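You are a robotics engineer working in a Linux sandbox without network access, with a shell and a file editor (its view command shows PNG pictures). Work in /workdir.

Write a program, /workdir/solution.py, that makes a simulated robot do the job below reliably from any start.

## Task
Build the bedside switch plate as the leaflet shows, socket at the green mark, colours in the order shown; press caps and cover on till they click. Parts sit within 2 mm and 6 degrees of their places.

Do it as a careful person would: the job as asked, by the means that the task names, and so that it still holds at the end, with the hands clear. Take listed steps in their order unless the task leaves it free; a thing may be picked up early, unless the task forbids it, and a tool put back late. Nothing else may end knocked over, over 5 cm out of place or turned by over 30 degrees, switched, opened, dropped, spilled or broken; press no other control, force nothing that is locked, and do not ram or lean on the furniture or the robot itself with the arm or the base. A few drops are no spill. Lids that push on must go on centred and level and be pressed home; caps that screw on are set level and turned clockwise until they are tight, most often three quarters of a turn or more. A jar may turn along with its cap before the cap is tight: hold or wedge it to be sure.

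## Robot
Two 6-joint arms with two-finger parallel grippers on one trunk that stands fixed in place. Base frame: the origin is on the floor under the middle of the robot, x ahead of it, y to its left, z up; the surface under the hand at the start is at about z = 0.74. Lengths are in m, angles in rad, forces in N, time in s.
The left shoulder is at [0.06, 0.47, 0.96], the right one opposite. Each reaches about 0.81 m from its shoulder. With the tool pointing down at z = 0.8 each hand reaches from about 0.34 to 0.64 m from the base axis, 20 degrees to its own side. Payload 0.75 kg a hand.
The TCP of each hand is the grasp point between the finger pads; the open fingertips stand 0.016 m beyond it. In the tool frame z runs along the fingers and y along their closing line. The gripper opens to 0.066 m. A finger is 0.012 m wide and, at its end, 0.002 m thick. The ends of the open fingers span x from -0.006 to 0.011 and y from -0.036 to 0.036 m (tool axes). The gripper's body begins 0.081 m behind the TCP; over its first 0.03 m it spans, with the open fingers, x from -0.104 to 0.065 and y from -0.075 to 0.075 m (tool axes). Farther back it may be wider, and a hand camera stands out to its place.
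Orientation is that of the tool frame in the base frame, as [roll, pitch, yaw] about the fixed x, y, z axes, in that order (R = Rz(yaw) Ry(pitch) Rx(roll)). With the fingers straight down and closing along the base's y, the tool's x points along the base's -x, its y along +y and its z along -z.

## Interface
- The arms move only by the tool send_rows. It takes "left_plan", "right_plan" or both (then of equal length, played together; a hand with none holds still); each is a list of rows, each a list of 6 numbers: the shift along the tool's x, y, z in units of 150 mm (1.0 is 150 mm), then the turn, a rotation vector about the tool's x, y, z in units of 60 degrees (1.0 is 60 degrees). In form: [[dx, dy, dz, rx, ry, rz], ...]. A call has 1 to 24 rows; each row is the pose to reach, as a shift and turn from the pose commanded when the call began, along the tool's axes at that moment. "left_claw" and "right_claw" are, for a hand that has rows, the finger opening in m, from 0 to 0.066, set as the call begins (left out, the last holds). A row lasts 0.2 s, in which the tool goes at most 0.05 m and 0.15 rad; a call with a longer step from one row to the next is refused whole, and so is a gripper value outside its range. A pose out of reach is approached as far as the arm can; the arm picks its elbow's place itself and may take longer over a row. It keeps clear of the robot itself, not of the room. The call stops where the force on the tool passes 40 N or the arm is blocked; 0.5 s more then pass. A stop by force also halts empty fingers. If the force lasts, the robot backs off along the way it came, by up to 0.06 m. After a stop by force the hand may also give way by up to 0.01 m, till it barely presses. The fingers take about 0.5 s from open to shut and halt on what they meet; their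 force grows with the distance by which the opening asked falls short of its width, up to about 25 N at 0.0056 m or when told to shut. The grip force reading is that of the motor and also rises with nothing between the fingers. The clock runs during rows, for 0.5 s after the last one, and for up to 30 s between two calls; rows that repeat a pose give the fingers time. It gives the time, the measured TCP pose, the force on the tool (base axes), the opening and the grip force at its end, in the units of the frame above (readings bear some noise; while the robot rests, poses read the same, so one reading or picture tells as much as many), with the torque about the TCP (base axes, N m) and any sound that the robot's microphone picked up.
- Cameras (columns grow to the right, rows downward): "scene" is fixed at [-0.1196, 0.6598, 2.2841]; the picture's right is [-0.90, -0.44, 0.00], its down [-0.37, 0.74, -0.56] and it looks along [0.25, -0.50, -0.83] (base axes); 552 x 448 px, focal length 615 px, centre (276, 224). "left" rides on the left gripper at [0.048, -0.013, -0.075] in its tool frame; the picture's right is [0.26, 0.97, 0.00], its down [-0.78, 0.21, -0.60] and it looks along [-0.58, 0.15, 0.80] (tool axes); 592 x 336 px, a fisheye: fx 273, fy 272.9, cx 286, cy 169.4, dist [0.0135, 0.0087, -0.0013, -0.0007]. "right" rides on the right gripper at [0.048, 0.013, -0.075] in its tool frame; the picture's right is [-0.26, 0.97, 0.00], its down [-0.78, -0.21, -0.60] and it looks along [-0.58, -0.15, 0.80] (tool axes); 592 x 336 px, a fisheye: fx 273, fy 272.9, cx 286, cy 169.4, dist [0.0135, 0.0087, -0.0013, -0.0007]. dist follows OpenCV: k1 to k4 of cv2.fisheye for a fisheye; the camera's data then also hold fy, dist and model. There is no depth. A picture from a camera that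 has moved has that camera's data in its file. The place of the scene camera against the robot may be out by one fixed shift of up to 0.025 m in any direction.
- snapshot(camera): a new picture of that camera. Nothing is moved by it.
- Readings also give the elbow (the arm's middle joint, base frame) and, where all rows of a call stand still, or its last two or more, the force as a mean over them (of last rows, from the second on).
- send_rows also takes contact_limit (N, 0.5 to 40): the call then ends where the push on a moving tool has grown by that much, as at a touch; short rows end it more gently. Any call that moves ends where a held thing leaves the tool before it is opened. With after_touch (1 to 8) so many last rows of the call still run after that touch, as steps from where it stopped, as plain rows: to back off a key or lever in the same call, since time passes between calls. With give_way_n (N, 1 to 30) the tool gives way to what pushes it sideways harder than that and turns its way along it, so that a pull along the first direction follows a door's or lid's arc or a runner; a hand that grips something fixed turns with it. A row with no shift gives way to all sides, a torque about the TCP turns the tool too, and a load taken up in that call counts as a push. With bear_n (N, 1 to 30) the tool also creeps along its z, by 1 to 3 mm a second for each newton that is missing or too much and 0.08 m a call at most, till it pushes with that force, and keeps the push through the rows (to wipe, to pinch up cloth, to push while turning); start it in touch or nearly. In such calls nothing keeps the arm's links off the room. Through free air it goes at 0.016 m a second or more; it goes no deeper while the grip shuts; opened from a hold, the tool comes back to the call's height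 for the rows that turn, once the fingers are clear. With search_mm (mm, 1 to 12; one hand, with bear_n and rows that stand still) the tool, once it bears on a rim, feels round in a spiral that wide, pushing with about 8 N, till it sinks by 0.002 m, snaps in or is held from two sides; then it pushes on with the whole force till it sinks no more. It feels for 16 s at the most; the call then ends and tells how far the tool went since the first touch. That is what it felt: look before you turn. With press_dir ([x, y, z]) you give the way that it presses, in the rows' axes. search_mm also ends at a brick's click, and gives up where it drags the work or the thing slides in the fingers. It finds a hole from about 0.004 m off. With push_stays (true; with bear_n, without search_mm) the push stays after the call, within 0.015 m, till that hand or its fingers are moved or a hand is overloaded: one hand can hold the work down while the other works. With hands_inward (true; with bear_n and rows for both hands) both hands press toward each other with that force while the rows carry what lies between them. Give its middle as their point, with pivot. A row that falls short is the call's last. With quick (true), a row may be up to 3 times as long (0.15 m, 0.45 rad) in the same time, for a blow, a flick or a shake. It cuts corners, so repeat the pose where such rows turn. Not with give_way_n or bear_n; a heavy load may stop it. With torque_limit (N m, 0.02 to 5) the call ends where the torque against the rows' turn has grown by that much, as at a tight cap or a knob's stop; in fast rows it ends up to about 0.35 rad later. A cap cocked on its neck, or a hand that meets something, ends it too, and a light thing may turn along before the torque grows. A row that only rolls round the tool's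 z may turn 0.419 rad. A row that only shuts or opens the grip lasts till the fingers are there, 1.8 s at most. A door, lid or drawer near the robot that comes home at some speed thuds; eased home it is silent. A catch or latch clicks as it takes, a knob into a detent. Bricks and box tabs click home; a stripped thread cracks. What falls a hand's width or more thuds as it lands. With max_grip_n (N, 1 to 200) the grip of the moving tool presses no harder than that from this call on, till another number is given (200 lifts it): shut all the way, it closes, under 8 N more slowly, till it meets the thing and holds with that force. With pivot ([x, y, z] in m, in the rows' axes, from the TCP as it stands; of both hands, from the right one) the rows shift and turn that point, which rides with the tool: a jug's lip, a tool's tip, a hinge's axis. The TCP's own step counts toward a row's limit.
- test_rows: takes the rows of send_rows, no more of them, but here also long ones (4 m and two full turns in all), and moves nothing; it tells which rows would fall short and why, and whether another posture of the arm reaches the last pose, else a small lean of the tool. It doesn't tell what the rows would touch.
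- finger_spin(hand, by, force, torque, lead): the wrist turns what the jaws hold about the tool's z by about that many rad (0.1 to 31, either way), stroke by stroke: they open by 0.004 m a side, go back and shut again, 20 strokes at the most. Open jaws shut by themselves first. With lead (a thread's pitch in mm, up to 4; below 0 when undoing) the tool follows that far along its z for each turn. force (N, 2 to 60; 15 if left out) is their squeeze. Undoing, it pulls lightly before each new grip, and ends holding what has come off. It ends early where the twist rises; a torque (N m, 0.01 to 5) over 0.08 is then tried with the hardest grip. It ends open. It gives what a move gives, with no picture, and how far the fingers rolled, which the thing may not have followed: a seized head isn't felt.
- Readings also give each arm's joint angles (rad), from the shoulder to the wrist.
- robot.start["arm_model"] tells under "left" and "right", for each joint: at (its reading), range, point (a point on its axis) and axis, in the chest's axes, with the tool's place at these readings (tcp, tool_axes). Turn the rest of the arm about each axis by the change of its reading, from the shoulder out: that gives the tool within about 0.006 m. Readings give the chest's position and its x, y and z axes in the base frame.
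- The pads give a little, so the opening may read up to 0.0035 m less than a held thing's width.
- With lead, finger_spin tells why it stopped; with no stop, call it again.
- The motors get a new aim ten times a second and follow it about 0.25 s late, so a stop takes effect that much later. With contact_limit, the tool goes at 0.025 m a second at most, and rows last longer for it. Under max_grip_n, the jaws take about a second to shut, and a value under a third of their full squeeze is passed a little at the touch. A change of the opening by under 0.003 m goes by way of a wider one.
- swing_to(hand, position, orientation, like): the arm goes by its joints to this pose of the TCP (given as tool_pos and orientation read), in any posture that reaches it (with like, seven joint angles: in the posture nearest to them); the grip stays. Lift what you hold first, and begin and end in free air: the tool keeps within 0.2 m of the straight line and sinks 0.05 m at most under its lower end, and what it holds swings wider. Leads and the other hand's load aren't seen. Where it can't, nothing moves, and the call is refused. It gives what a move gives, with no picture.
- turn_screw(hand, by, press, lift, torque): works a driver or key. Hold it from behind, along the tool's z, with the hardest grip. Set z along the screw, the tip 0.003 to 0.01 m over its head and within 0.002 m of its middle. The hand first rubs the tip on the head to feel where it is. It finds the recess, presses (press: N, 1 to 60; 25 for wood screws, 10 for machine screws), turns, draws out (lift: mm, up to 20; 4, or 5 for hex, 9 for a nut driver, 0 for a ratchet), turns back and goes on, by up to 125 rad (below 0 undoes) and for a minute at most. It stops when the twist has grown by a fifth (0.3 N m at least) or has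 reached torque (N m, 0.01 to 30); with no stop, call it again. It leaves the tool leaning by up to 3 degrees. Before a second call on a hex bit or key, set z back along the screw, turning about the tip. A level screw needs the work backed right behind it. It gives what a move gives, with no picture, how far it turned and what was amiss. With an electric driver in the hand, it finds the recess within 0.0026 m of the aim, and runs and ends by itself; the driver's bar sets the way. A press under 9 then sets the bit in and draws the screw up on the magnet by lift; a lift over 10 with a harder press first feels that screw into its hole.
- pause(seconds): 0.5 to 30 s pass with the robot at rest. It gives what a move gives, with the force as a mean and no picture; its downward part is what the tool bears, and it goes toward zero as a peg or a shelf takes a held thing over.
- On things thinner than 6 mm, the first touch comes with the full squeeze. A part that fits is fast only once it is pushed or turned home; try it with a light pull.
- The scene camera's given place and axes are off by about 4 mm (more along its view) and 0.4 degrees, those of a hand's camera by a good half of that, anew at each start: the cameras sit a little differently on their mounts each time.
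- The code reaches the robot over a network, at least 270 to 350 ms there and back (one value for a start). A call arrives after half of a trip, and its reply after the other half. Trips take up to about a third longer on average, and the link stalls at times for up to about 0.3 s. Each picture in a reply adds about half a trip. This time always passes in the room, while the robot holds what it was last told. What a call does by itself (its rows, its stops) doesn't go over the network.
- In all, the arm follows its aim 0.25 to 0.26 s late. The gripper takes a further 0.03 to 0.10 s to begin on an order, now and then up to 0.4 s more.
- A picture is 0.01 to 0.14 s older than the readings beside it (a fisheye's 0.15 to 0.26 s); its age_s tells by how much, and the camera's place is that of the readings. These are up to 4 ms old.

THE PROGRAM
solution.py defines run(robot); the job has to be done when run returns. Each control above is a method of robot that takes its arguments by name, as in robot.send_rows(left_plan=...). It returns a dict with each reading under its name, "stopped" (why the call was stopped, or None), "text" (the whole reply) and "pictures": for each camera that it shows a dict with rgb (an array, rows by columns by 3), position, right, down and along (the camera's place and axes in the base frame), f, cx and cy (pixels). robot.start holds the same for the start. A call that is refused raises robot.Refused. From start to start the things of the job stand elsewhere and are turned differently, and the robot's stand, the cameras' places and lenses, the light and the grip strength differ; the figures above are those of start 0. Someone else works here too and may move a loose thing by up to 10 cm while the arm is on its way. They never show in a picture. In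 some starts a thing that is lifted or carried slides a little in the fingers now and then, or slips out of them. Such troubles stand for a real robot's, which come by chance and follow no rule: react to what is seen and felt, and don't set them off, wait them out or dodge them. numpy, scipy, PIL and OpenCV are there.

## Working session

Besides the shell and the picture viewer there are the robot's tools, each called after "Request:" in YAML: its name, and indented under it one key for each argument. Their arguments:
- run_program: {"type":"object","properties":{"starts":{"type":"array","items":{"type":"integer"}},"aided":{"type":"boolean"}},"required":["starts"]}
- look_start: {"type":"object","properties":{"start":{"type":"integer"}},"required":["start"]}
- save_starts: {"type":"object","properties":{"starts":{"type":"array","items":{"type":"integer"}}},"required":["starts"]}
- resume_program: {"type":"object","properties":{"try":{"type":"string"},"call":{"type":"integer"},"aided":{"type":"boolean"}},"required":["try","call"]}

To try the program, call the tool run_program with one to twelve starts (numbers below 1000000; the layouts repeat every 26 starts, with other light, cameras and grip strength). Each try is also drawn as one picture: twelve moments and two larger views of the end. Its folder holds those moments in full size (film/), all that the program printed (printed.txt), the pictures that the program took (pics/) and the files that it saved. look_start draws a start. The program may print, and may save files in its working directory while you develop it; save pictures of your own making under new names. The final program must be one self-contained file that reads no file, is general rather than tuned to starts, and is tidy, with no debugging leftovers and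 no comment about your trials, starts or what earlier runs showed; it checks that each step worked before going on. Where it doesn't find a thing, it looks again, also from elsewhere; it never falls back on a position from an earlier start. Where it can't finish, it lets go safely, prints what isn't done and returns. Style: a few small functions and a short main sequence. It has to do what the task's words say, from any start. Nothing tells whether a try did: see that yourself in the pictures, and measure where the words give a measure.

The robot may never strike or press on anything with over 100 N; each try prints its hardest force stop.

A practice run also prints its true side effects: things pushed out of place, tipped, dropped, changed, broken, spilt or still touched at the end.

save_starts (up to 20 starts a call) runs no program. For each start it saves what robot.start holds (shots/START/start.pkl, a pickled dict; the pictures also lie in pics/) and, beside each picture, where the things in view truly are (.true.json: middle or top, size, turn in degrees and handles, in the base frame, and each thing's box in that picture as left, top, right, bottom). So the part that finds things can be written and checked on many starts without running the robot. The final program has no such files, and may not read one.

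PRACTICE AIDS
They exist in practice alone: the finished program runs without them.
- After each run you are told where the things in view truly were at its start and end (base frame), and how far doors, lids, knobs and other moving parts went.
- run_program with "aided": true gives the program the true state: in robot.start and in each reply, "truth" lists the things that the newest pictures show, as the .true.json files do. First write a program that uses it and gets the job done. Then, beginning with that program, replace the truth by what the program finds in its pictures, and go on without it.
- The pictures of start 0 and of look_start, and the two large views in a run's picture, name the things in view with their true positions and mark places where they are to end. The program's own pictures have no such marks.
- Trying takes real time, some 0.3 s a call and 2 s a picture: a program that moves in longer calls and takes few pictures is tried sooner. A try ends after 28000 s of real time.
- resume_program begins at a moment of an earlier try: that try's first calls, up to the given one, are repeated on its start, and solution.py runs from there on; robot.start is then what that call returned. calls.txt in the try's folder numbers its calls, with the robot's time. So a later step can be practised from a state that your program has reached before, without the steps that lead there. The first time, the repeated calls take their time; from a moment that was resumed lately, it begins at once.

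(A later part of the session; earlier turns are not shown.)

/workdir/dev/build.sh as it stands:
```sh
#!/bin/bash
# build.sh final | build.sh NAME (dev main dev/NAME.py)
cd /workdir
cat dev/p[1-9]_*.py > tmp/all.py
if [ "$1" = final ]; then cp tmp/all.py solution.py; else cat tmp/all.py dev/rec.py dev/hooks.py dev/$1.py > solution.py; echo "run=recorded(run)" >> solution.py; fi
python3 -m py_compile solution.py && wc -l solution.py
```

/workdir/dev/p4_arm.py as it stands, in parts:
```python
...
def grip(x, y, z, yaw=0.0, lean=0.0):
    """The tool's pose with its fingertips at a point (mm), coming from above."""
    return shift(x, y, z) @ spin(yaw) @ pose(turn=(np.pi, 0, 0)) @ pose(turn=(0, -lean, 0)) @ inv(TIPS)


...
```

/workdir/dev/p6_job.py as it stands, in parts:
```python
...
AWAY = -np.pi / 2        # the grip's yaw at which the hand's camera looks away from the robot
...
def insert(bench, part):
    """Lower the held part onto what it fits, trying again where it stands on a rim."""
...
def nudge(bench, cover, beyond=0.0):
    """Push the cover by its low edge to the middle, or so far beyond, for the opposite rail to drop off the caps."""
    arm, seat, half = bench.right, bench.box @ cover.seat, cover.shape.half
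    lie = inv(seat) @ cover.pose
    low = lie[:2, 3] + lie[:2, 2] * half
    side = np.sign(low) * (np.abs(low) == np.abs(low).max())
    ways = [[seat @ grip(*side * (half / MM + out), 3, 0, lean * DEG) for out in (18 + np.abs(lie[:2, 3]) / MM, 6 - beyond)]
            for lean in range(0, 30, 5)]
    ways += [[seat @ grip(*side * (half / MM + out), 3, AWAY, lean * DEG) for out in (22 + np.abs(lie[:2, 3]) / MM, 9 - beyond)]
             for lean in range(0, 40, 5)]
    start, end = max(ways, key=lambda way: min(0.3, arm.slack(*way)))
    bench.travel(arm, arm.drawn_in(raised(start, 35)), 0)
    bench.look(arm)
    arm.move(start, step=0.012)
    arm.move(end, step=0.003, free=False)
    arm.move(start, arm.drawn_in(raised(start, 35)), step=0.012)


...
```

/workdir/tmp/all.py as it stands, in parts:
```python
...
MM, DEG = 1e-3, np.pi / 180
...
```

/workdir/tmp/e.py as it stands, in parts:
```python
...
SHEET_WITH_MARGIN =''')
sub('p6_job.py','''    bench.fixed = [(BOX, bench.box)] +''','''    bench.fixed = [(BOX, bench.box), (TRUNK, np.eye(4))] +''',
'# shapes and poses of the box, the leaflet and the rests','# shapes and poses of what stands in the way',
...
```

```bash
cd /workdir && cat dev/p4_arm.py dev/p5_find.py; cat tmp/dry.py; cat dev/hooks.py dev/m3.py
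```

```text
# ---------------------------------------------------------------- the arms

JOINTS = [0, 1, 3, 4, 5, 6]                      # the third reading is no joint
STRETCHED = 0.35                                 # the elbow is never straighter than this
TIPS = shift(2.7, 0, 16.6)                       # between the fingertips, from the TCP
LEAD = np.array([[-2.5, -46, -12, -3, -4, -4],   # how far a joint's aim has to be ahead of it,
                 [2.5, -5, 0, 3, 4, 4]]) / 1000  # as its angle falls and as it grows


def grip(x, y, z, yaw=0.0, lean=0.0):
    """The tool's pose with its fingertips at a point (mm), coming from above."""
    return shift(x, y, z) @ spin(yaw) @ pose(turn=(np.pi, 0, 0)) @ pose(turn=(0, -lean, 0)) @ inv(TIPS)


def hand_points(opening):
    """Points on the outside of the hand, in tool axes: fingers, rail, cameras and wrist."""
    reach = opening / 2
    rims = [(-2, 7.5, reach + 3, 16), (-5, 9, reach + 7, 6), (-15, 15, reach + 18, -20), (-27, 27, reach + 40, -45),
            (-30, 30, 75, -81), (45, 65, 28, -62), (-104, -65, 25, -81), (-104, 45, 35, -130), (-40, 40, 40, -200)]
    return np.array([(x, y, z) for back, front, wide, z in rims
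                     for x in np.linspace(back, front, 2 + int(front - back) // 30) for y in (-wide, wide)]) * MM


class Chain:
    """An arm's kinematics."""

    def __init__(self, model, chest):
        self.zero, self.limits, pivots, axes = (np.array(model[key])[JOINTS]
                                                for key in ("at", "range", "point", "axis"))
        self.pivots, self.axes = pivots + chest, axes / norm(axes, axis=1, keepdims=True)
        self.home = placed(np.add(model["tcp"], chest), model["tool_axes"])

    def forward(self, joints):
        """The tool's pose and its Jacobian."""
        link, pivots, axes = np.eye(4), [], []
        turns = Rotation.from_rotvec(self.axes * (joints - self.zero)[:, None]).as_matrix()
        for pivot, axis, turn in zip(self.pivots, self.axes, turns):
            pivots.append(apply(link, pivot))
            axes.append(link[:3, :3] @ axis)
            link[:3, 3], link[:3, :3] = apply(link, pivot - turn @ pivot), link[:3, :3] @ turn
        tool = link @ self.home
        return tool, np.hstack([np.cross(axes, tool[:3, 3] - pivots), axes]).T

    def solve(self, target, joints):
        """Joint angles near the given ones for a pose, or None."""
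        weights = np.repeat([1, 0.2], 3)
        for _ in range(30):
            tool, jacobian = self.forward(joints)
            miss, slope = gap(tool, target) * weights, jacobian.T * weights
            if norm(miss) < 2e-6:
                joints = (joints + np.pi) % (2 * np.pi) - np.pi
                inside = np.abs(joints - self.limits.mean(1)) < np.ptp(self.limits, axis=1) / 2 - 0.005
                return joints if inside.all() else None
            joints = joints + np.linalg.solve(slope @ slope.T + 0.3 * (miss @ miss) * np.eye(6), slope @ miss)
            joints[[2, 4]] = np.maximum(joints[[2, 4]], (STRETCHED, 0.1))
        return None


class Arm:
    """An arm that makes up for its joints' friction and for the errors of its readings."""

    def __init__(self, robot, side):
        self.robot, self.side = robot, side
        self.chain = Chain(robot.start["arm_model"][side], robot.start["chest position"])
        self.error = np.zeros(9)                 # of the six joints and of the shoulder's place
        self.spread = np.diag([0.04, 0.015, 0.015, 0.04, 0.04, 0.03, 0.02, 0.01, 0.006]) ** 2
        self.lead = LEAD.copy()
        self.mounts, self.mount, self.aim = [], None, None
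        self.load, self.held = None, None        # the part in hand, and its pose from the tool
        self.clicks = 0                          # things heard to snap in, less those heard to come loose
        self.read(robot.start)

    def listen(self, reply):
        heard = reply["text"].partition("heard:")[2]
        self.clicks += heard.count("snap") - heard.count("pop")

    def read(self, reply):
        self.reply, self.opening = reply, reply[f"{self.side}_opening"]
        self.listen(reply)
        turn = Rotation.from_euler("xyz", reply[f"{self.side}_orientation"])
        self.reading = pose(reply[f"{self.side}_tool_pos"], turn.as_rotvec())
        coarse = np.array(reply[f"{self.side}_joint angles"])[JOINTS]
        exact = self.chain.solve(self.reading, coarse)
        self.joints = coarse if exact is None else exact

    @property
    def tool(self):
        return pose(self.error[6:]) @ self.chain.forward(self.joints + self.error[:6])[0]

    def joints_for(self, target, near=None):
        near = self.joints * (1, 1, 1, 0, 1, 0) if near is None else near
        joints = self.chain.solve(pose(-self.error[6:]) @ target, near + self.error[:6])
        return None if joints is None else joints - self.error[:6]

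    def slack(self, *targets):
        """How far the joints keep from the ends of their ways at these poses; 0 out of reach."""
        least = np.inf
        for target in targets:
            joints = self.joints_for(target)
            if joints is None:
                return 0
            least = min(least, joints[2] - STRETCHED, 2 * joints[4] - 0.4, 5 * np.abs(self.chain.limits.T - joints).min())
        return least

    def drawn_in(self, target):
        """The pose, brought as far toward the shoulder as the arm needs."""
        inward = np.r_[(self.chain.pivots[1] - target[:3, 3])[:2], 0, 0, 0, 0]
        nearer = (nudged(target, inward * share) for share in np.arange(0, 0.2, 0.01))
        return next((at for at in nearer if self.slack(at) > 0.05), target)

    def route(self, start, end):
        """Poses on a straight line, turned so that the wrist's joints move evenly; none out of reach."""
        first, last = self.joints_for(start), self.joints_for(end)
        if first is None or last is None:
            return []
        count = int(max(norm(gap(start, end)[:3]) / 0.028, np.abs(last - first).max() / 0.11)) + 2
        way = []
        for joints, place in zip(np.linspace(first, last, count) + self.error[:6],
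                                 np.linspace(start[:3, 3], end[:3, 3], count) - self.error[6:]):
            for _ in range(5):
                tool, jacobian = self.chain.forward(joints)
                joints[:3] += np.linalg.solve(jacobian[:3, :3], place - tool[:3, 3]).clip(-0.3, 0.3)
                joints[2] = max(joints[2], STRETCHED + 0.03)
            way.append(pose(self.error[6:]) @ tool)
        return way

    def aim_for(self, joints, sense):
        """The pose to command for joints that move in the given senses; the shoulder's lag grows with the reach."""
        lead = self.lead.mean(0) + sense * (self.lead[1] - self.lead[0]) / 2
        lead[1] *= norm(self.chain.forward(joints)[0][:2, 3] - self.chain.pivots[1, :2]) / 0.5
        return self.chain.forward(joints + lead)[0]

    def anchor(self):
        """Make the commanded pose a known one; for free air only."""
        aim = self.aim_for(self.joints, 0)
        self.read(self.robot.swing_to(
            hand=self.side, position=aim[:3, 3].tolist(), like=list(self.reply[f"{self.side}_joint angles"]),
            orientation=Rotation.from_matrix(aim[:3, :3]).as_euler("xyz").tolist()))
        self.aim = aim

    def send(self, aims, opening=None):
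        """Command these poses in turn; raises Trouble where the robot stops short."""
        ways = zip([self.aim] + aims, aims)
        aims = [aim for start, end in ways for aim in between(start, end, 0.048, 0.145)]
        for first in range(0, len(aims), 24):
            batch = aims[first:first + 24]
            rows = [gap(np.eye(4), inv(self.aim) @ aim) / np.repeat([0.15, 60 * DEG], 3) for aim in batch]
            order = {f"{self.side}_plan": np.array(rows).tolist()}
            if opening is not None and not first:
                order[f"{self.side}_claw"] = opening
            self.read(self.robot.send_rows(**order))
            self.aim = batch[-1]
            if self.reply["stopped"] or "out of reach" in self.reply["text"]:
                self.aim = self.reading
                raise Trouble(f"the {self.side} arm stopped: {self.reply['stopped'] or 'out of reach'}")

    def fingers(self, millimetres):
        self.send([self.aim] * 3, millimetres * MM)

    def move(self, *targets, step=0.03, opening=None, free=True):
        """Go straight through the poses, each joint led by what its friction takes."""
        joints, aims, sense = self.joints, [], np.zeros(6)
        ways = zip((self.tool,) + targets, targets)
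        way = [at for start, end in ways for at in between(start, end, step, 4 * step)]
        last = gap(way[-1], ([self.tool] + way)[-2])
        if norm(last[:3]) > 0.006:
            way[-1:] = [nudged(way[-1], last * rest) for rest in (0.4, 0.1, 0)]
        for target in way:
            ahead = self.joints_for(target, joints)
            if ahead is None:
                raise Trouble(f"out of the {self.side} arm's reach")
            sense = np.clip(sense + (ahead - joints) / 0.001, -1, 1)
            joints = ahead
            aims.append(self.aim_for(joints, sense))
        self.send(aims + aims[-1:], None if opening is None else opening * MM)
        if free:
            self.lead += [sense == -1, sense == 1] * np.clip(0.15 * (joints - self.joints), -0.002, 0.002)

    def look(self, landmarks=(), blockers=()):
        """A new view; the landmarks in it correct the arm's idea of where it is."""
        reply = self.robot.snapshot(camera=self.side)
        picture = reply["pictures"][self.side]
        self.listen(reply)
        told = inv(self.reading) @ placed(picture["position"], [picture[key] for key in ("right", "down", "along")])
        view = View(picture, told)
        if self.opening > 0.035 and len(self.mounts) < 12:
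            fingers, match = view.fit(fingers_shape(self.opening), np.eye(4),
                                      doubt((1.2, 1.2, 3), 0.15, told), centre=told[:3, 3])
            if match > 0.6:
                self.mounts.append(gap(told, inv(fingers) @ told))
        self.mount = nudged(told, np.median(self.mounts or [np.zeros(6)], axis=0))
        view.camera = self.tool @ self.mount
        view.mask_fingers(self.tool, self.opening)
        if landmarks:
            self.calibrate(view, landmarks, blockers)
        return view

    def calibrate(self, view, landmarks, blockers=(), seen=None):
        """One step of a Kalman filter on the errors of the readings.

        With seen, the first landmark is taken to appear at that pose.
        """
        self.spread += np.diag(np.repeat([0.001, 0.002, 0.0004], 3)) ** 2
        effect = np.hstack([self.chain.forward(self.joints + self.error[:6])[1], np.eye(6, 3)])
        link, tool = self.spread @ effect.T, self.tool
        if seen is None:
            twist, match, information = view.align(landmarks, tool[:3, 3], effect @ link, blockers)
            noise = 20 * inv(information + np.eye(6)) + doubt(0.3, 0.1)
        else:
            twist, match, noise = -gap(tool, landmarks[0][1] @ inv(seen) @ tool), 1, doubt(5, 1.5)
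        if match > 0.45:
            self.error -= link @ np.linalg.solve(effect @ link, twist)
            self.spread -= link @ inv(effect @ link + noise) @ link.T
            self.spread = (self.spread + self.spread.T) / 2
            view.camera = self.tool @ self.mount
        return match


# ---------------------------------------------------------------- finding things

def likeness(view, part, frame):
    """How much the hue, shade and symbol at a pose are the part's, from 0 to 1."""
    middle = np.array([0, 0, part.shape.height / 2])
    inside = view.colours(apply(frame, middle + 0.8 * (part.shape.points - middle)))
    if part.shape is FRAME or len(inside) < 20:
        return 1
    least_glare = np.argsort(inside.min(1))[len(inside) // 6:len(inside) // 3]
    body = inside[least_glare].mean(0)
    shade = body.max()
    hue = np.abs(body / shade - part.tint).max() * min(1, shade / 0.4)
    faults = [hue / 0.42, (shade - 0.17) / 0.27] if part.dark else [hue / 0.29, (0.3 - shade) / 0.19]
    if part.symbol:
        spots = view.colours(apply(frame, np.array([(x * MM, y * MM, part.shape.height) for x, y in part.symbol])))
        faults += list(1 - np.abs(np.log(spots.sum(1) / body.sum())) / 0.8)
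    return np.exp(-np.sum(np.clip(faults, 0, None) ** 4))


def judge(views, part, frame):
    """How much better the part matches at a place than beside it in the nearest views, and its pose."""
    points = apply(frame, part.shape.points)
    views = [view for view in views if view.shows(points).mean() > (0.5 if part.plate else 0.75)]
    views, scores = sorted(views, key=lambda view: norm(gap(view.camera, frame)[:3]))[:4], []
    narrow, wide = doubt((1.3, 1.3, 0.7), (0.3, 0.3, 1)), part.doubt(frame, 2.5, 4)
    for view in views[:2] * part.may_lean:
        frame, _ = max((view.fit(part.shape, frame @ pose(turn=(roll, 0, 0)), 2 * wide) for roll in (-0.3, 0, 0.3)),
                       key=lambda fit: fit[1])
    for view in views:
        fitted, match = view.fit(part.shape, frame, narrow if scores else wide, starts=30)
        frame = frame if scores else fitted
        scores.append(match * likeness(view, part, fitted))
        if scores[0] < 0.1:
            break
    score = sum(scores) / max(1.5, len(scores) + 0.2)
    if score < 0.38:
        return 0, frame
    clutter = [view.fit(part.shape, frame @ shift(x, y), narrow, starts=10)[1]
               for view in views[:2] for x, y in ((22, 0), (-22, 0), (0, 22), (0, -22))]
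    return score - 0.7 * np.mean(clutter), frame


def sightings(views, part):
    """Where the views show a thing like the part: scores and poses."""
    guesses = []
    for view, level in product(views, (3, 16, 32, BOX_TOP + 10) if part.may_lean else [part.plate * REST_TOP]):
        for guess in view.candidates(part.shape, TABLE_Z + level * MM, 4 if part.plate else 20):
            if not any(norm(gap(guess, other) * (1, 1, 1, 0, 0, 0.015)) < 0.004 for other in guesses):
                guesses.append(guess)
    return [found for found in (judge(views, part, guess) for guess in guesses) if found[0] > 0.19]


def clearance(points, things):
    """How far the points keep from the things, each taken as a block down to the table."""
    least = np.full(points.shape[:-1], np.inf)
    for shape, frame in things:
        local = apply(inv(frame), points)
        beside = (np.abs(local[..., :2]) - shape.half).max(-1)
        least = np.minimum(least, np.maximum(beside, local[..., 2] - shape.height))
    return least.min(-1)


def box_in(view):
    """The pose that fits the back box with its green mark best, and how well."""
    best = None, 0
    for seen in view.candidates(BOX, TABLE_Z, 4):
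        for wide in (14, 5):
            fits = [view.fit(BOX, seen @ shift(x, y), doubt(0.7 * wide, 3), starts=150)
                    for x in (-wide, 0, wide) for y in (-wide, 0, wide)]
            seen, match = max(fits, key=lambda fit: fit[1] * (fit[0][2, 2] > np.cos(9 * DEG)))
        marks = view.colours(apply(seen, np.linspace(*GREEN_MARK.T, 9) * MM))
        if match > best[1] and any(green > 1.05 * max(red, blue) for red, green, blue in marks):
            best = seen, match
    return best


def find_box(arm, stations):
    """Where the arm sees the back box, and the view."""
    for station in stations:
        arm.move(station, step=0.04, opening=66)
        view = arm.look()
        seen, match = box_in(view)
        if match > 0.65:
            return seen, view
    raise Trouble(f"the {arm.side} hand does not see the back box")


def find_sheet(views, box):
    """The leaflet that leans somewhere behind the box, as a list of obstacles."""
    best, most = [], 0.4
    for x in range(-160, 161, 16):
        guesses = [box @ shift(x, y) @ spin(yaw) @ pose(turn=(62 * DEG, 0, 0))
                   for y in range(90, 180, 17) for yaw in (-0.15, -0.05, 0.05, 0.15)]
        frame, _ = max((views[0].fit(SHEET, guess, doubt((7, 7, 0.5), (0.2, 0.4, 2.5)), [(BOX, box)])
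                        for guess in guesses), key=lambda fit: fit[1])
        match = np.mean([view.fit(SHEET, frame, doubt((4, 4, 1), (0.2, 0.5, 1)), [(BOX, box)])[1] for view in views])
        if match > most:
            best, most = [(SHEET_WITH_MARGIN, frame)], match
    return best


# dry run with a kinematic stand-in and stubbed vision: finds crashes and reach problems
import sys;sys.path.insert(0,'dev')
from replay import *
import time
for s in sys.argv[1:]:
    G=load();globals().update({k:v for k,v in G.items() if k!='__name__'})
    R=Offline.__new__(Offline);R.start=pickle.load(open(f'shots/{s}/start.pkl','rb'));R.log=[];R.i=0;R.fake=True;R.last=dict(R.start,stopped=None,text='');R.pics=dict(R.start['pictures']);R.aim={}
    T={}
    for f in glob.glob(f'shots/{s}/pics/*.true.json'):
        d=json.load(open(f));d=d if isinstance(d,list) else d.get('things',d)
        for t in d:
            if 'centre' in t: T[(t['name'],tuple(np.round(t['centre'],3)))]=t
    bx=[t['centre'][0]+.08 for t in T.values() if t['name']=='blue dispenser pump head'];box=pose((.535 if int(s) in (3,12) else .485,-.19,.74),(0,0,-np.pi/2))
    sh={0:(-15,144,-1),1:(56,114,-6),2:(-71,118,-1),3:(30,150,0),4:(46,107,8),5:(-113,139,1),6:(-17,106,-7),7:(22,146,3),8:(-31,107,2),9:(119,132,7),10:(70,105,-9),11:(25,116,-1),12:(-111,105,-1),13:(31,120,-2),14:(87,101,-7),15:(-39,130,-6),16:(73,113,-11),17:(85,130,7),18:(14,106,-4),19:(-14,131,-5)}[int(s)]
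    G['find_sheet']=lambda *a:[(SHEET_WITH_MARGIN,box@shift(*sh[:2])@spin(sh[2]*DEG)@pose(turn=(62*DEG,0,0)))]
    G['sightings']=lambda v,p,*a,**k:[(.8,pose((*t['centre'][:2],.74+.012*p.plate),(0,0,t['yaw']*DEG))) for t in T.values() if p.name in t['name']]
    def fb(arm,st): arm.move(st[0],opening=66);return box,arm.look()
    G['find_box']=fb;G['likeness']=lambda *a:1
    View.align=lambda s,*a,**k:(np.zeros(6),.8,np.eye(6)*1e7);View.candidates=lambda *a,**k:[];View.mask_fingers=lambda *a:0
    CL=[];W=[0];op=G['pick']
    def pk(b,part,arm,hold,width): W[0]=width;return op(b,part,arm,hold,width)
    G['pick']=pk
    def pr(b,part,d,o=G['press']): o(b,part,d);b.right.clicks+=part.clicks;return True
    G['press']=pr
    ld=lambda s,j:s.lead.mean(0)*[1,norm(s.chain.forward(j)[0][:2,3]-s.chain.pivots[1,:2])/.5,1,1,1,1]
    def send(s,aims,opening=None):
        for a in aims:
            j=s.chain.solve(a,s.joints)
            if j is not None: CL.append((clearance(apply(s.chain.forward(j-ld(s,j))[0],hand_points(s.opening*1e3)),[(SHEET,G['find_sheet']()[0][1])]),sum(p.seated for p in G['B'].parts)))
            if j is None: G['log']('NOTE aim unreachable',s.side,a[:3,3])
            else: s.joints=j
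        s.joints=s.joints-ld(s,s.joints);s.aim=aims[-1];s.reply=dict(s.reply,text='heard: snap')
        s.clicked=True
        if opening is not None: s.opening=opening or (W[0]-1.2)*MM
    Arm.send=send;Arm.read=(lambda o:lambda s,r:None if getattr(s,'aim',None) is not None else o(s,r))(Arm.read)
    t0=time.time();G['run'](R);L=G['LOGL']
    print(s,'%ds'%(time.time()-t0),'cl%d@%d'%(min(CL)[0]*1e3,min(CL)[1]),sum(p.seated for p in G['B'].parts),' '.join(l.split(' [')[0].split()[-1][0]+'%d'%round(np.degrees(np.arccos(-float(l.split('] ')[-2].split()[-1])))) for l in L if ' PICK' in l),[l[5:] for l in L if 'TROUBLE' in l or 'NOTE a' in l][:4],flush=True)
    if 'Traceback' in L[-1]: print('\n'.join(l for l in L[-1].split('During')[0].split('\n') if '^' not in l)[-700:])
    if os.environ.get('V'):
        i=[k for k,l in enumerate(L) if 'PICK '+os.environ['V'] in l][0]
        for l in [l for l in L[i:i+44] if ' cal ' not in l and 'locate' not in l and 'track' not in l]: print(l.split('miss')[0][4:])
        print(' '.join('%d'%(c*1e3) for c,n in CL if n==12)[:400])

def _fn(name,fn):
    orig=globals()[name]; globals()[name]=lambda *a,**k: fn(orig,*a,**k)
LAST={};DATA=[];FITS=[]
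def _fit(o,s,shape,frame,*a,**k):
    r=o(s,shape,frame,*a,**k); FITS.append(r); return r
_wrap(View,'fit',_fit)
def _look2(o,s,*a,**k):
    v=o(s,*a,**k); FITS.clear()
    DATA.append(dict(kind='look',call=v.n,side=s.side,camera=v.camera,tool=s.tool,opening=s.opening,box=B.box,
        parts=[(p.pose,p.seated) for p in B.parts],error=s.error.copy())); return v
_wrap(Arm,'look',_look2)
def _after(name):
    def f(o,bench,*a,**k):
        arm=next((x for x in a if isinstance(x,Arm)),bench.right);part=next((x for x in a if isinstance(x,Part)),arm.load)
        prior=part.pose;held=arm.held;n=len(DATA)
        try: return o(bench,*a,**k)
        finally:
          if len(DATA)>n and FITS:
            if name=='track': prior=arm.tool@held
            if name=='check_seated': prior=bench.box@part.seat
            r=max(FITS,key=lambda r:r[1]+(r[0] is part.pose))
            if name=='check_seated': r=max(FITS[-19:],key=lambda f:f[1])
            if name=='track': r=max(FITS[-3:],key=lambda f:f[1]-14*norm(gap(prior,f[0])[:3]))
            DATA[-1].update(kind=name,part=bench.parts.index(part),prior=prior,result=r,args=[x for x in a if np.isscalar(x)])
            log(name,'%.2f '%r[1]+fmt(gap(np.eye(4),inv(prior)@r[0])*U))
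    return f
for n,m in (('locate','locate'),('track','track'),('inspect','check_seated')): _fn(n,_after(m))
def _pick(o,b,part,arm,hold,width):
    log('PICK',part.name,arm.side,fmt(gap(np.eye(4),part.pose)*U,0),'z',fmt((part.pose@hold)[:3,2],3),width); return o(b,part,arm,hold,width)
_fn('pick',_pick)
def _survey(o,b,*a,**k):
    t=time.time(); n=len(DATA); r=o(b,*a,**k)
    for d in DATA[n:]: d.update(kind='survey',group=n)
    log('SURVEY','%.0fs'%(time.time()-t),'; '.join(p.name[:8]+fmt(gap(np.eye(4),p.pose)[[0,1,5]]*U[[0,1,5]],0) for p in b.parts if p.pose is not None and not p.seated)); return r
_fn('survey',_survey)
def _tr(o,s,*a):
    log('TROUBLE',*a); o(s,*a)
_wrap(Trouble,'__init__',_tr)
def _bi(o,s,*a):
    global B
    B=s; o(s,*a)
_wrap(Bench,'__init__',_bi)
def _dump(o,s):
    o(s); pickle.dump(DATA,open('data.pkl','wb'))
_wrap(Rec,'dump',_dump)

def _rec(o,b):
    if b.busy.load:
        for c in (b.busy.side,'scene'):
            REC.snapshot(camera=c);DATA.append(dict(kind='extra'))
    log('NOTE recover');return o(b)
_fn('recover',_rec)
def _po(o,b,part,*a):
    n=len(REC.calls);r=o(b,part,*a);log('NOTE','p%d:%d:%d'%(a[0],r,len(REC.calls)-n-3));return r
_fn('press',_po)
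def _si(o,views,part,*a):
    r=o(views,part,*a);log('SIGHT',part.name,' '.join('%d'%(100*s)+fmt(gap(np.eye(4),f)[[0,1,5]]*U[[0,1,5]],0) for s,f in sorted(r,key=lambda r:-r[0])[:14]));return r
_fn('sightings',_si)
def _fs(o,views,box):
    r=o(views,box);log('SHEET',r and fmt(np.r_[(inv(box)@r[0][1])[:2,3]*1e3,yaw_of(inv(box)@r[0][1])/DEG],0));return r
_fn('find_sheet',_fs)
def _run(o,robot):
    o(robot);REC.snapshot(camera='scene') if type(REC.robot).__name__!='Offline' else 0
_fn('run',_run)
```

```bash
cd /workdir && python3 - <<'E'
import sys
sys.path.insert(0,'dev'); from ed import *
sub('p6_job.py','''    ways = [[seat @ grip(*side * (half / MM + out), 3, 0, lean * DEG) for out in (18 + np.abs(lie[:2, 3]) / MM, 6 - beyond)]
            for lean in range(0, 30, 5)]
    ways += [[seat @ grip(*side * (half / MM + out), 3, AWAY, lean * DEG) for out in (22 + np.abs(lie[:2, 3]) / MM, 9 - beyond)]
             for lean in range(0, 40, 5)]
''','''    places = [side * (half / MM + out) for out in (20 + np.abs(lie[:2, 3]) / MM, 6 - beyond)]
    ways = [[seat @ grip(x, y, 3, 0, lean * DEG) for x, y in places] for lean in range(0, 35, 5)]
''')
E
dev/build.sh m3 && time (seq 0 19|xargs -P2 -n2 python3 tmp/dry.py | sort -n | cut -c1-220)
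```

```text
1371 solution.py
0 34s cl41@1 16 r0 l40 r0 l0 r0 r12 l10 r0 l10 r0 l10 r0 l35 r0 r0 r0 r0 r12 r8 r0 r0 r0 []
1 41s cl17@8 16 r0 l50 r0 r8 l0 r0 l0 r0 l0 r0 l0 r0 l25 r0 r4 r8 r0 r0 r0 r0 r0 r0 []
2 33s cl28@6 16 r0 l20 r0 r4 l0 r0 l0 r0 l0 r0 l30 r0 l15 r0 r0 r0 r0 r0 r24 r0 r0 r0 []
3 48s cl55@1 16 r0 l60 r12 r25 r4 l25 r0 l25 r0 l25 r0 l25 r0 l35 r0 r12 r0 r0 r0 r16 r0 r0 r0 []
4 33s cl25@7 16 r0 l15 r0 r12 r12 l0 r0 l0 r0 l50 r0 l35 r0 r0 r0 r0 r8 r8 r0 r0 r0 []
5 32s cl57@8 16 r0 l0 r0 r12 l0 r0 l5 r0 l10 r0 l10 r0 r25 r0 r0 r0 r0 r4 r4 r0 r0 r0 []
6 39s cl16@12 16 r0 l25 r0 r12 l0 r0 l0 r0 l0 r0 l0 r0 r25 r0 r0 r12 r0 r0 r0 r0 r0 r0 r0 []
7 33s cl28@12 16 r0 l30 r0 r4 l0 r0 l0 r0 l0 r0 l25 r0 l35 r0 r0 r0 r0 r0 r12 r0 r0 r0 []
8 35s cl16@6 16 r0 l0 r0 r8 l0 r0 l0 r0 l0 r0 l50 r0 l35 r0 r8 r4 r0 r0 r16 r0 r0 r0 []
9 35s cl39@10 16 r0 l55 r0 r8 l0 r0 l0 r0 l0 r0 l25 r0 r35 r0 r0 r12 r0 r12 r0 r0 r0 r0 []
10 32s cl13@12 16 r0 l15 r0 r12 r12 r8 l5 r0 l35 r0 l0 r0 r0 r0 r0 r0 r10 r0 r0 r0 r0 []
11 39s cl25@8 16 r0 l40 r0 r8 l0 r0 l10 r0 l10 r0 l30 r0 l30 r0 r12 r0 r0 r12 r0 r0 r0 r0 []
12 44s cl34@8 16 r0 l25 r12 r20 r4 l25 r0 l20 r0 l25 r0 l20 r0 l50 r0 r30 r12 r0 r0 r4 r0 r0 r0 r0 []
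13 38s cl41@10 16 r0 l10 r0 r12 l0 r0 l0 r0 l0 r0 l0 r0 l30 r0 r0 r0 r0 r4 r24 r0 r0 r0 []
14 49s cl4@12 16 r0 l45 r0 l20 r0 r8 l0 r0 l0 r0 l30 r0 r50 r0 r15 r0 r0 r0 r4 r0 r0 r0 r0 r0 []
15 41s cl21@10 16 r0 l25 r0 r8 l0 r0 l5 r0 l0 r0 l0 r0 l45 r0 r4 r0 r12 r0 r0 r0 r0 r0 []
16 37s cl24@8 16 r0 l15 r0 r8 r12 l5 r0 l5 r0 l10 r0 r25 r0 r4 r0 r0 r0 r24 r0 r0 r0 []
17 43s cl42@10 16 r0 l20 r0 r0 l0 r0 l0 r0 l0 r0 l0 r0 l25 r0 r0 r0 r0 r12 r0 r0 r0 r0 []
18 39s cl26@8 16 r0 l35 r0 r0 l0 r0 l0 r0 l0 r0 l0 r0 r12 r0 r8 r0 r0 r0 r0 r0 r0 []
19 41s cl39@10 16 r0 l15 r0 r12 l0 r0 l0 r0 l0 r0 l30 r0 r25 r0 r0 r4 r0 r0 r8 r0 r0 r0 []
real	6m39.387s
user	12m43.890s
sys	0m7.046s
```

```bash
cd /workdir && cat tmp/i2.py; cat dev/data.py; ls runs | tail -30
```

```text
import sys;sys.path.insert(0,'dev')
from data import *
import data
for d in sum((runs(p) for p in sys.argv[1:]),[]):
    o=[]
    for r in records(d,('check_seated',)):
        b=r.bench;b.travel=lambda *a:0;b.look=lambda a:r.view;b.right=NS(drawn_in=lambda a:a,load=None,held=None)
        lie=inspect(b,r.part)
        o.append(r.view.n+r.part.name[0]+('None' if lie is None else '%.1f'%(np.abs(apply(lie,r.part.shape.points)-r.part.shape.points).max()*1e3)))
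    print(*o)
# from data import *: program globals + records(run, kinds) with .view, .truth (pose of the part in my frame), .part
import sys;sys.path.insert(0,'/workdir/dev')
from replay import *
G=load(os.environ.get('SRC','solution.py'));globals().update({k:v for k,v in G.items() if k not in('__name__','log')})
from types import SimpleNamespace as NS
def records(d,kinds=None,test=lambda r:True):
    D=pickle.load(open(d+'/data.pkl','rb'));st,calls=pickle.load(open(d+'/log.pkl','rb'))
    snaps=[c[2] for c in calls if c[0]=='snapshot']
    files=sorted((f for f in glob.glob(d+'/pics/*.png') if '/000_' not in f),key=lambda f:int(f.split('/')[-1].split('_')[0]))
    bx=[t['centre'][0]+.08 for r in [st]+snaps for t in r.get('truth') or [] if t['name']=='blue dispenser pump head']
    TB=pose((bx[0] if bx else .485,-.19,.74),(0,0,-np.pi/2))
    for i,(r,s,f) in enumerate(zip(D,snaps,files)):
        r=NS(**r);r.i=i;r.run=d.split('start')[-1]
        if r.kind=='extra' or kinds and r.kind not in kinds: continue
        P=leaflet()
        for p,(a,b) in zip(P,r.parts): p.pose,p.seated=a,b
        r.parts=P;r.part=P[r.part] if hasattr(r,'part') else None
        if not test(r): continue
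        p=dict(s['pictures'][r.side]);p['rgb']=cv2.imread(f)[:,:,::-1];r.picture=p
        v=r.view=View(p,r.camera);v.mask_fingers(r.tool,r.opening);v.n=f'{r.run}:{r.call}'
        M=np.eye(4) if r.box is None else r.box@inv(TB)
        r.all=[];tl={}
        for t in s.get('truth') or []:
            q=[q for q in P if q.name in t['name']]
            if q and 'yaw' in t: r.all.append((q[0].name,M@pose(t['centre'],(0,0,t['yaw']*DEG))@pose((0,0,-q[0].shape.height/2))));tl[id(r.all[-1][1])]=t.get('tilt')
        if r.part: r.truth=min([a for n,a in r.all if n==r.part.name],key=lambda a:norm(gap(a,r.prior)[:3]),default=None)
        if r.part: r.tilt=tl.get(id(r.truth))
        r.bench=Bench.__new__(Bench);r.bench.parts=P;r.bench.box=r.box;r.bench.fixed=[(BOX,r.box)]
        yield r
def runs(p): return sorted(glob.glob('/workdir/runs/'+p+'/data.pkl')) and [f[:-9] for f in sorted(glob.glob('/workdir/runs/'+p+'/data.pkl'))]

def holds(d):
    seqs=[];last=None
    for r in records(d,('track','locate')):
        if r.kind=='track':
            if last!='track': seqs.append([])
            seqs[-1].append(r)
        last=r.kind
    return seqs
017_start64
017_start66
017_start81
018_start62
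019_start62
020_start62
021_start61
021_start78
021_start79
021_start80
021_start82
021_start83
021_start84
021_start85
021_start86
021_start87
022_start78
022_start80
022_start82
022_start87
023_start61
023_start86
023_start87
023_start88
023_start89
023_start90
023_start91
023_start92
023_start93
023_start94
```

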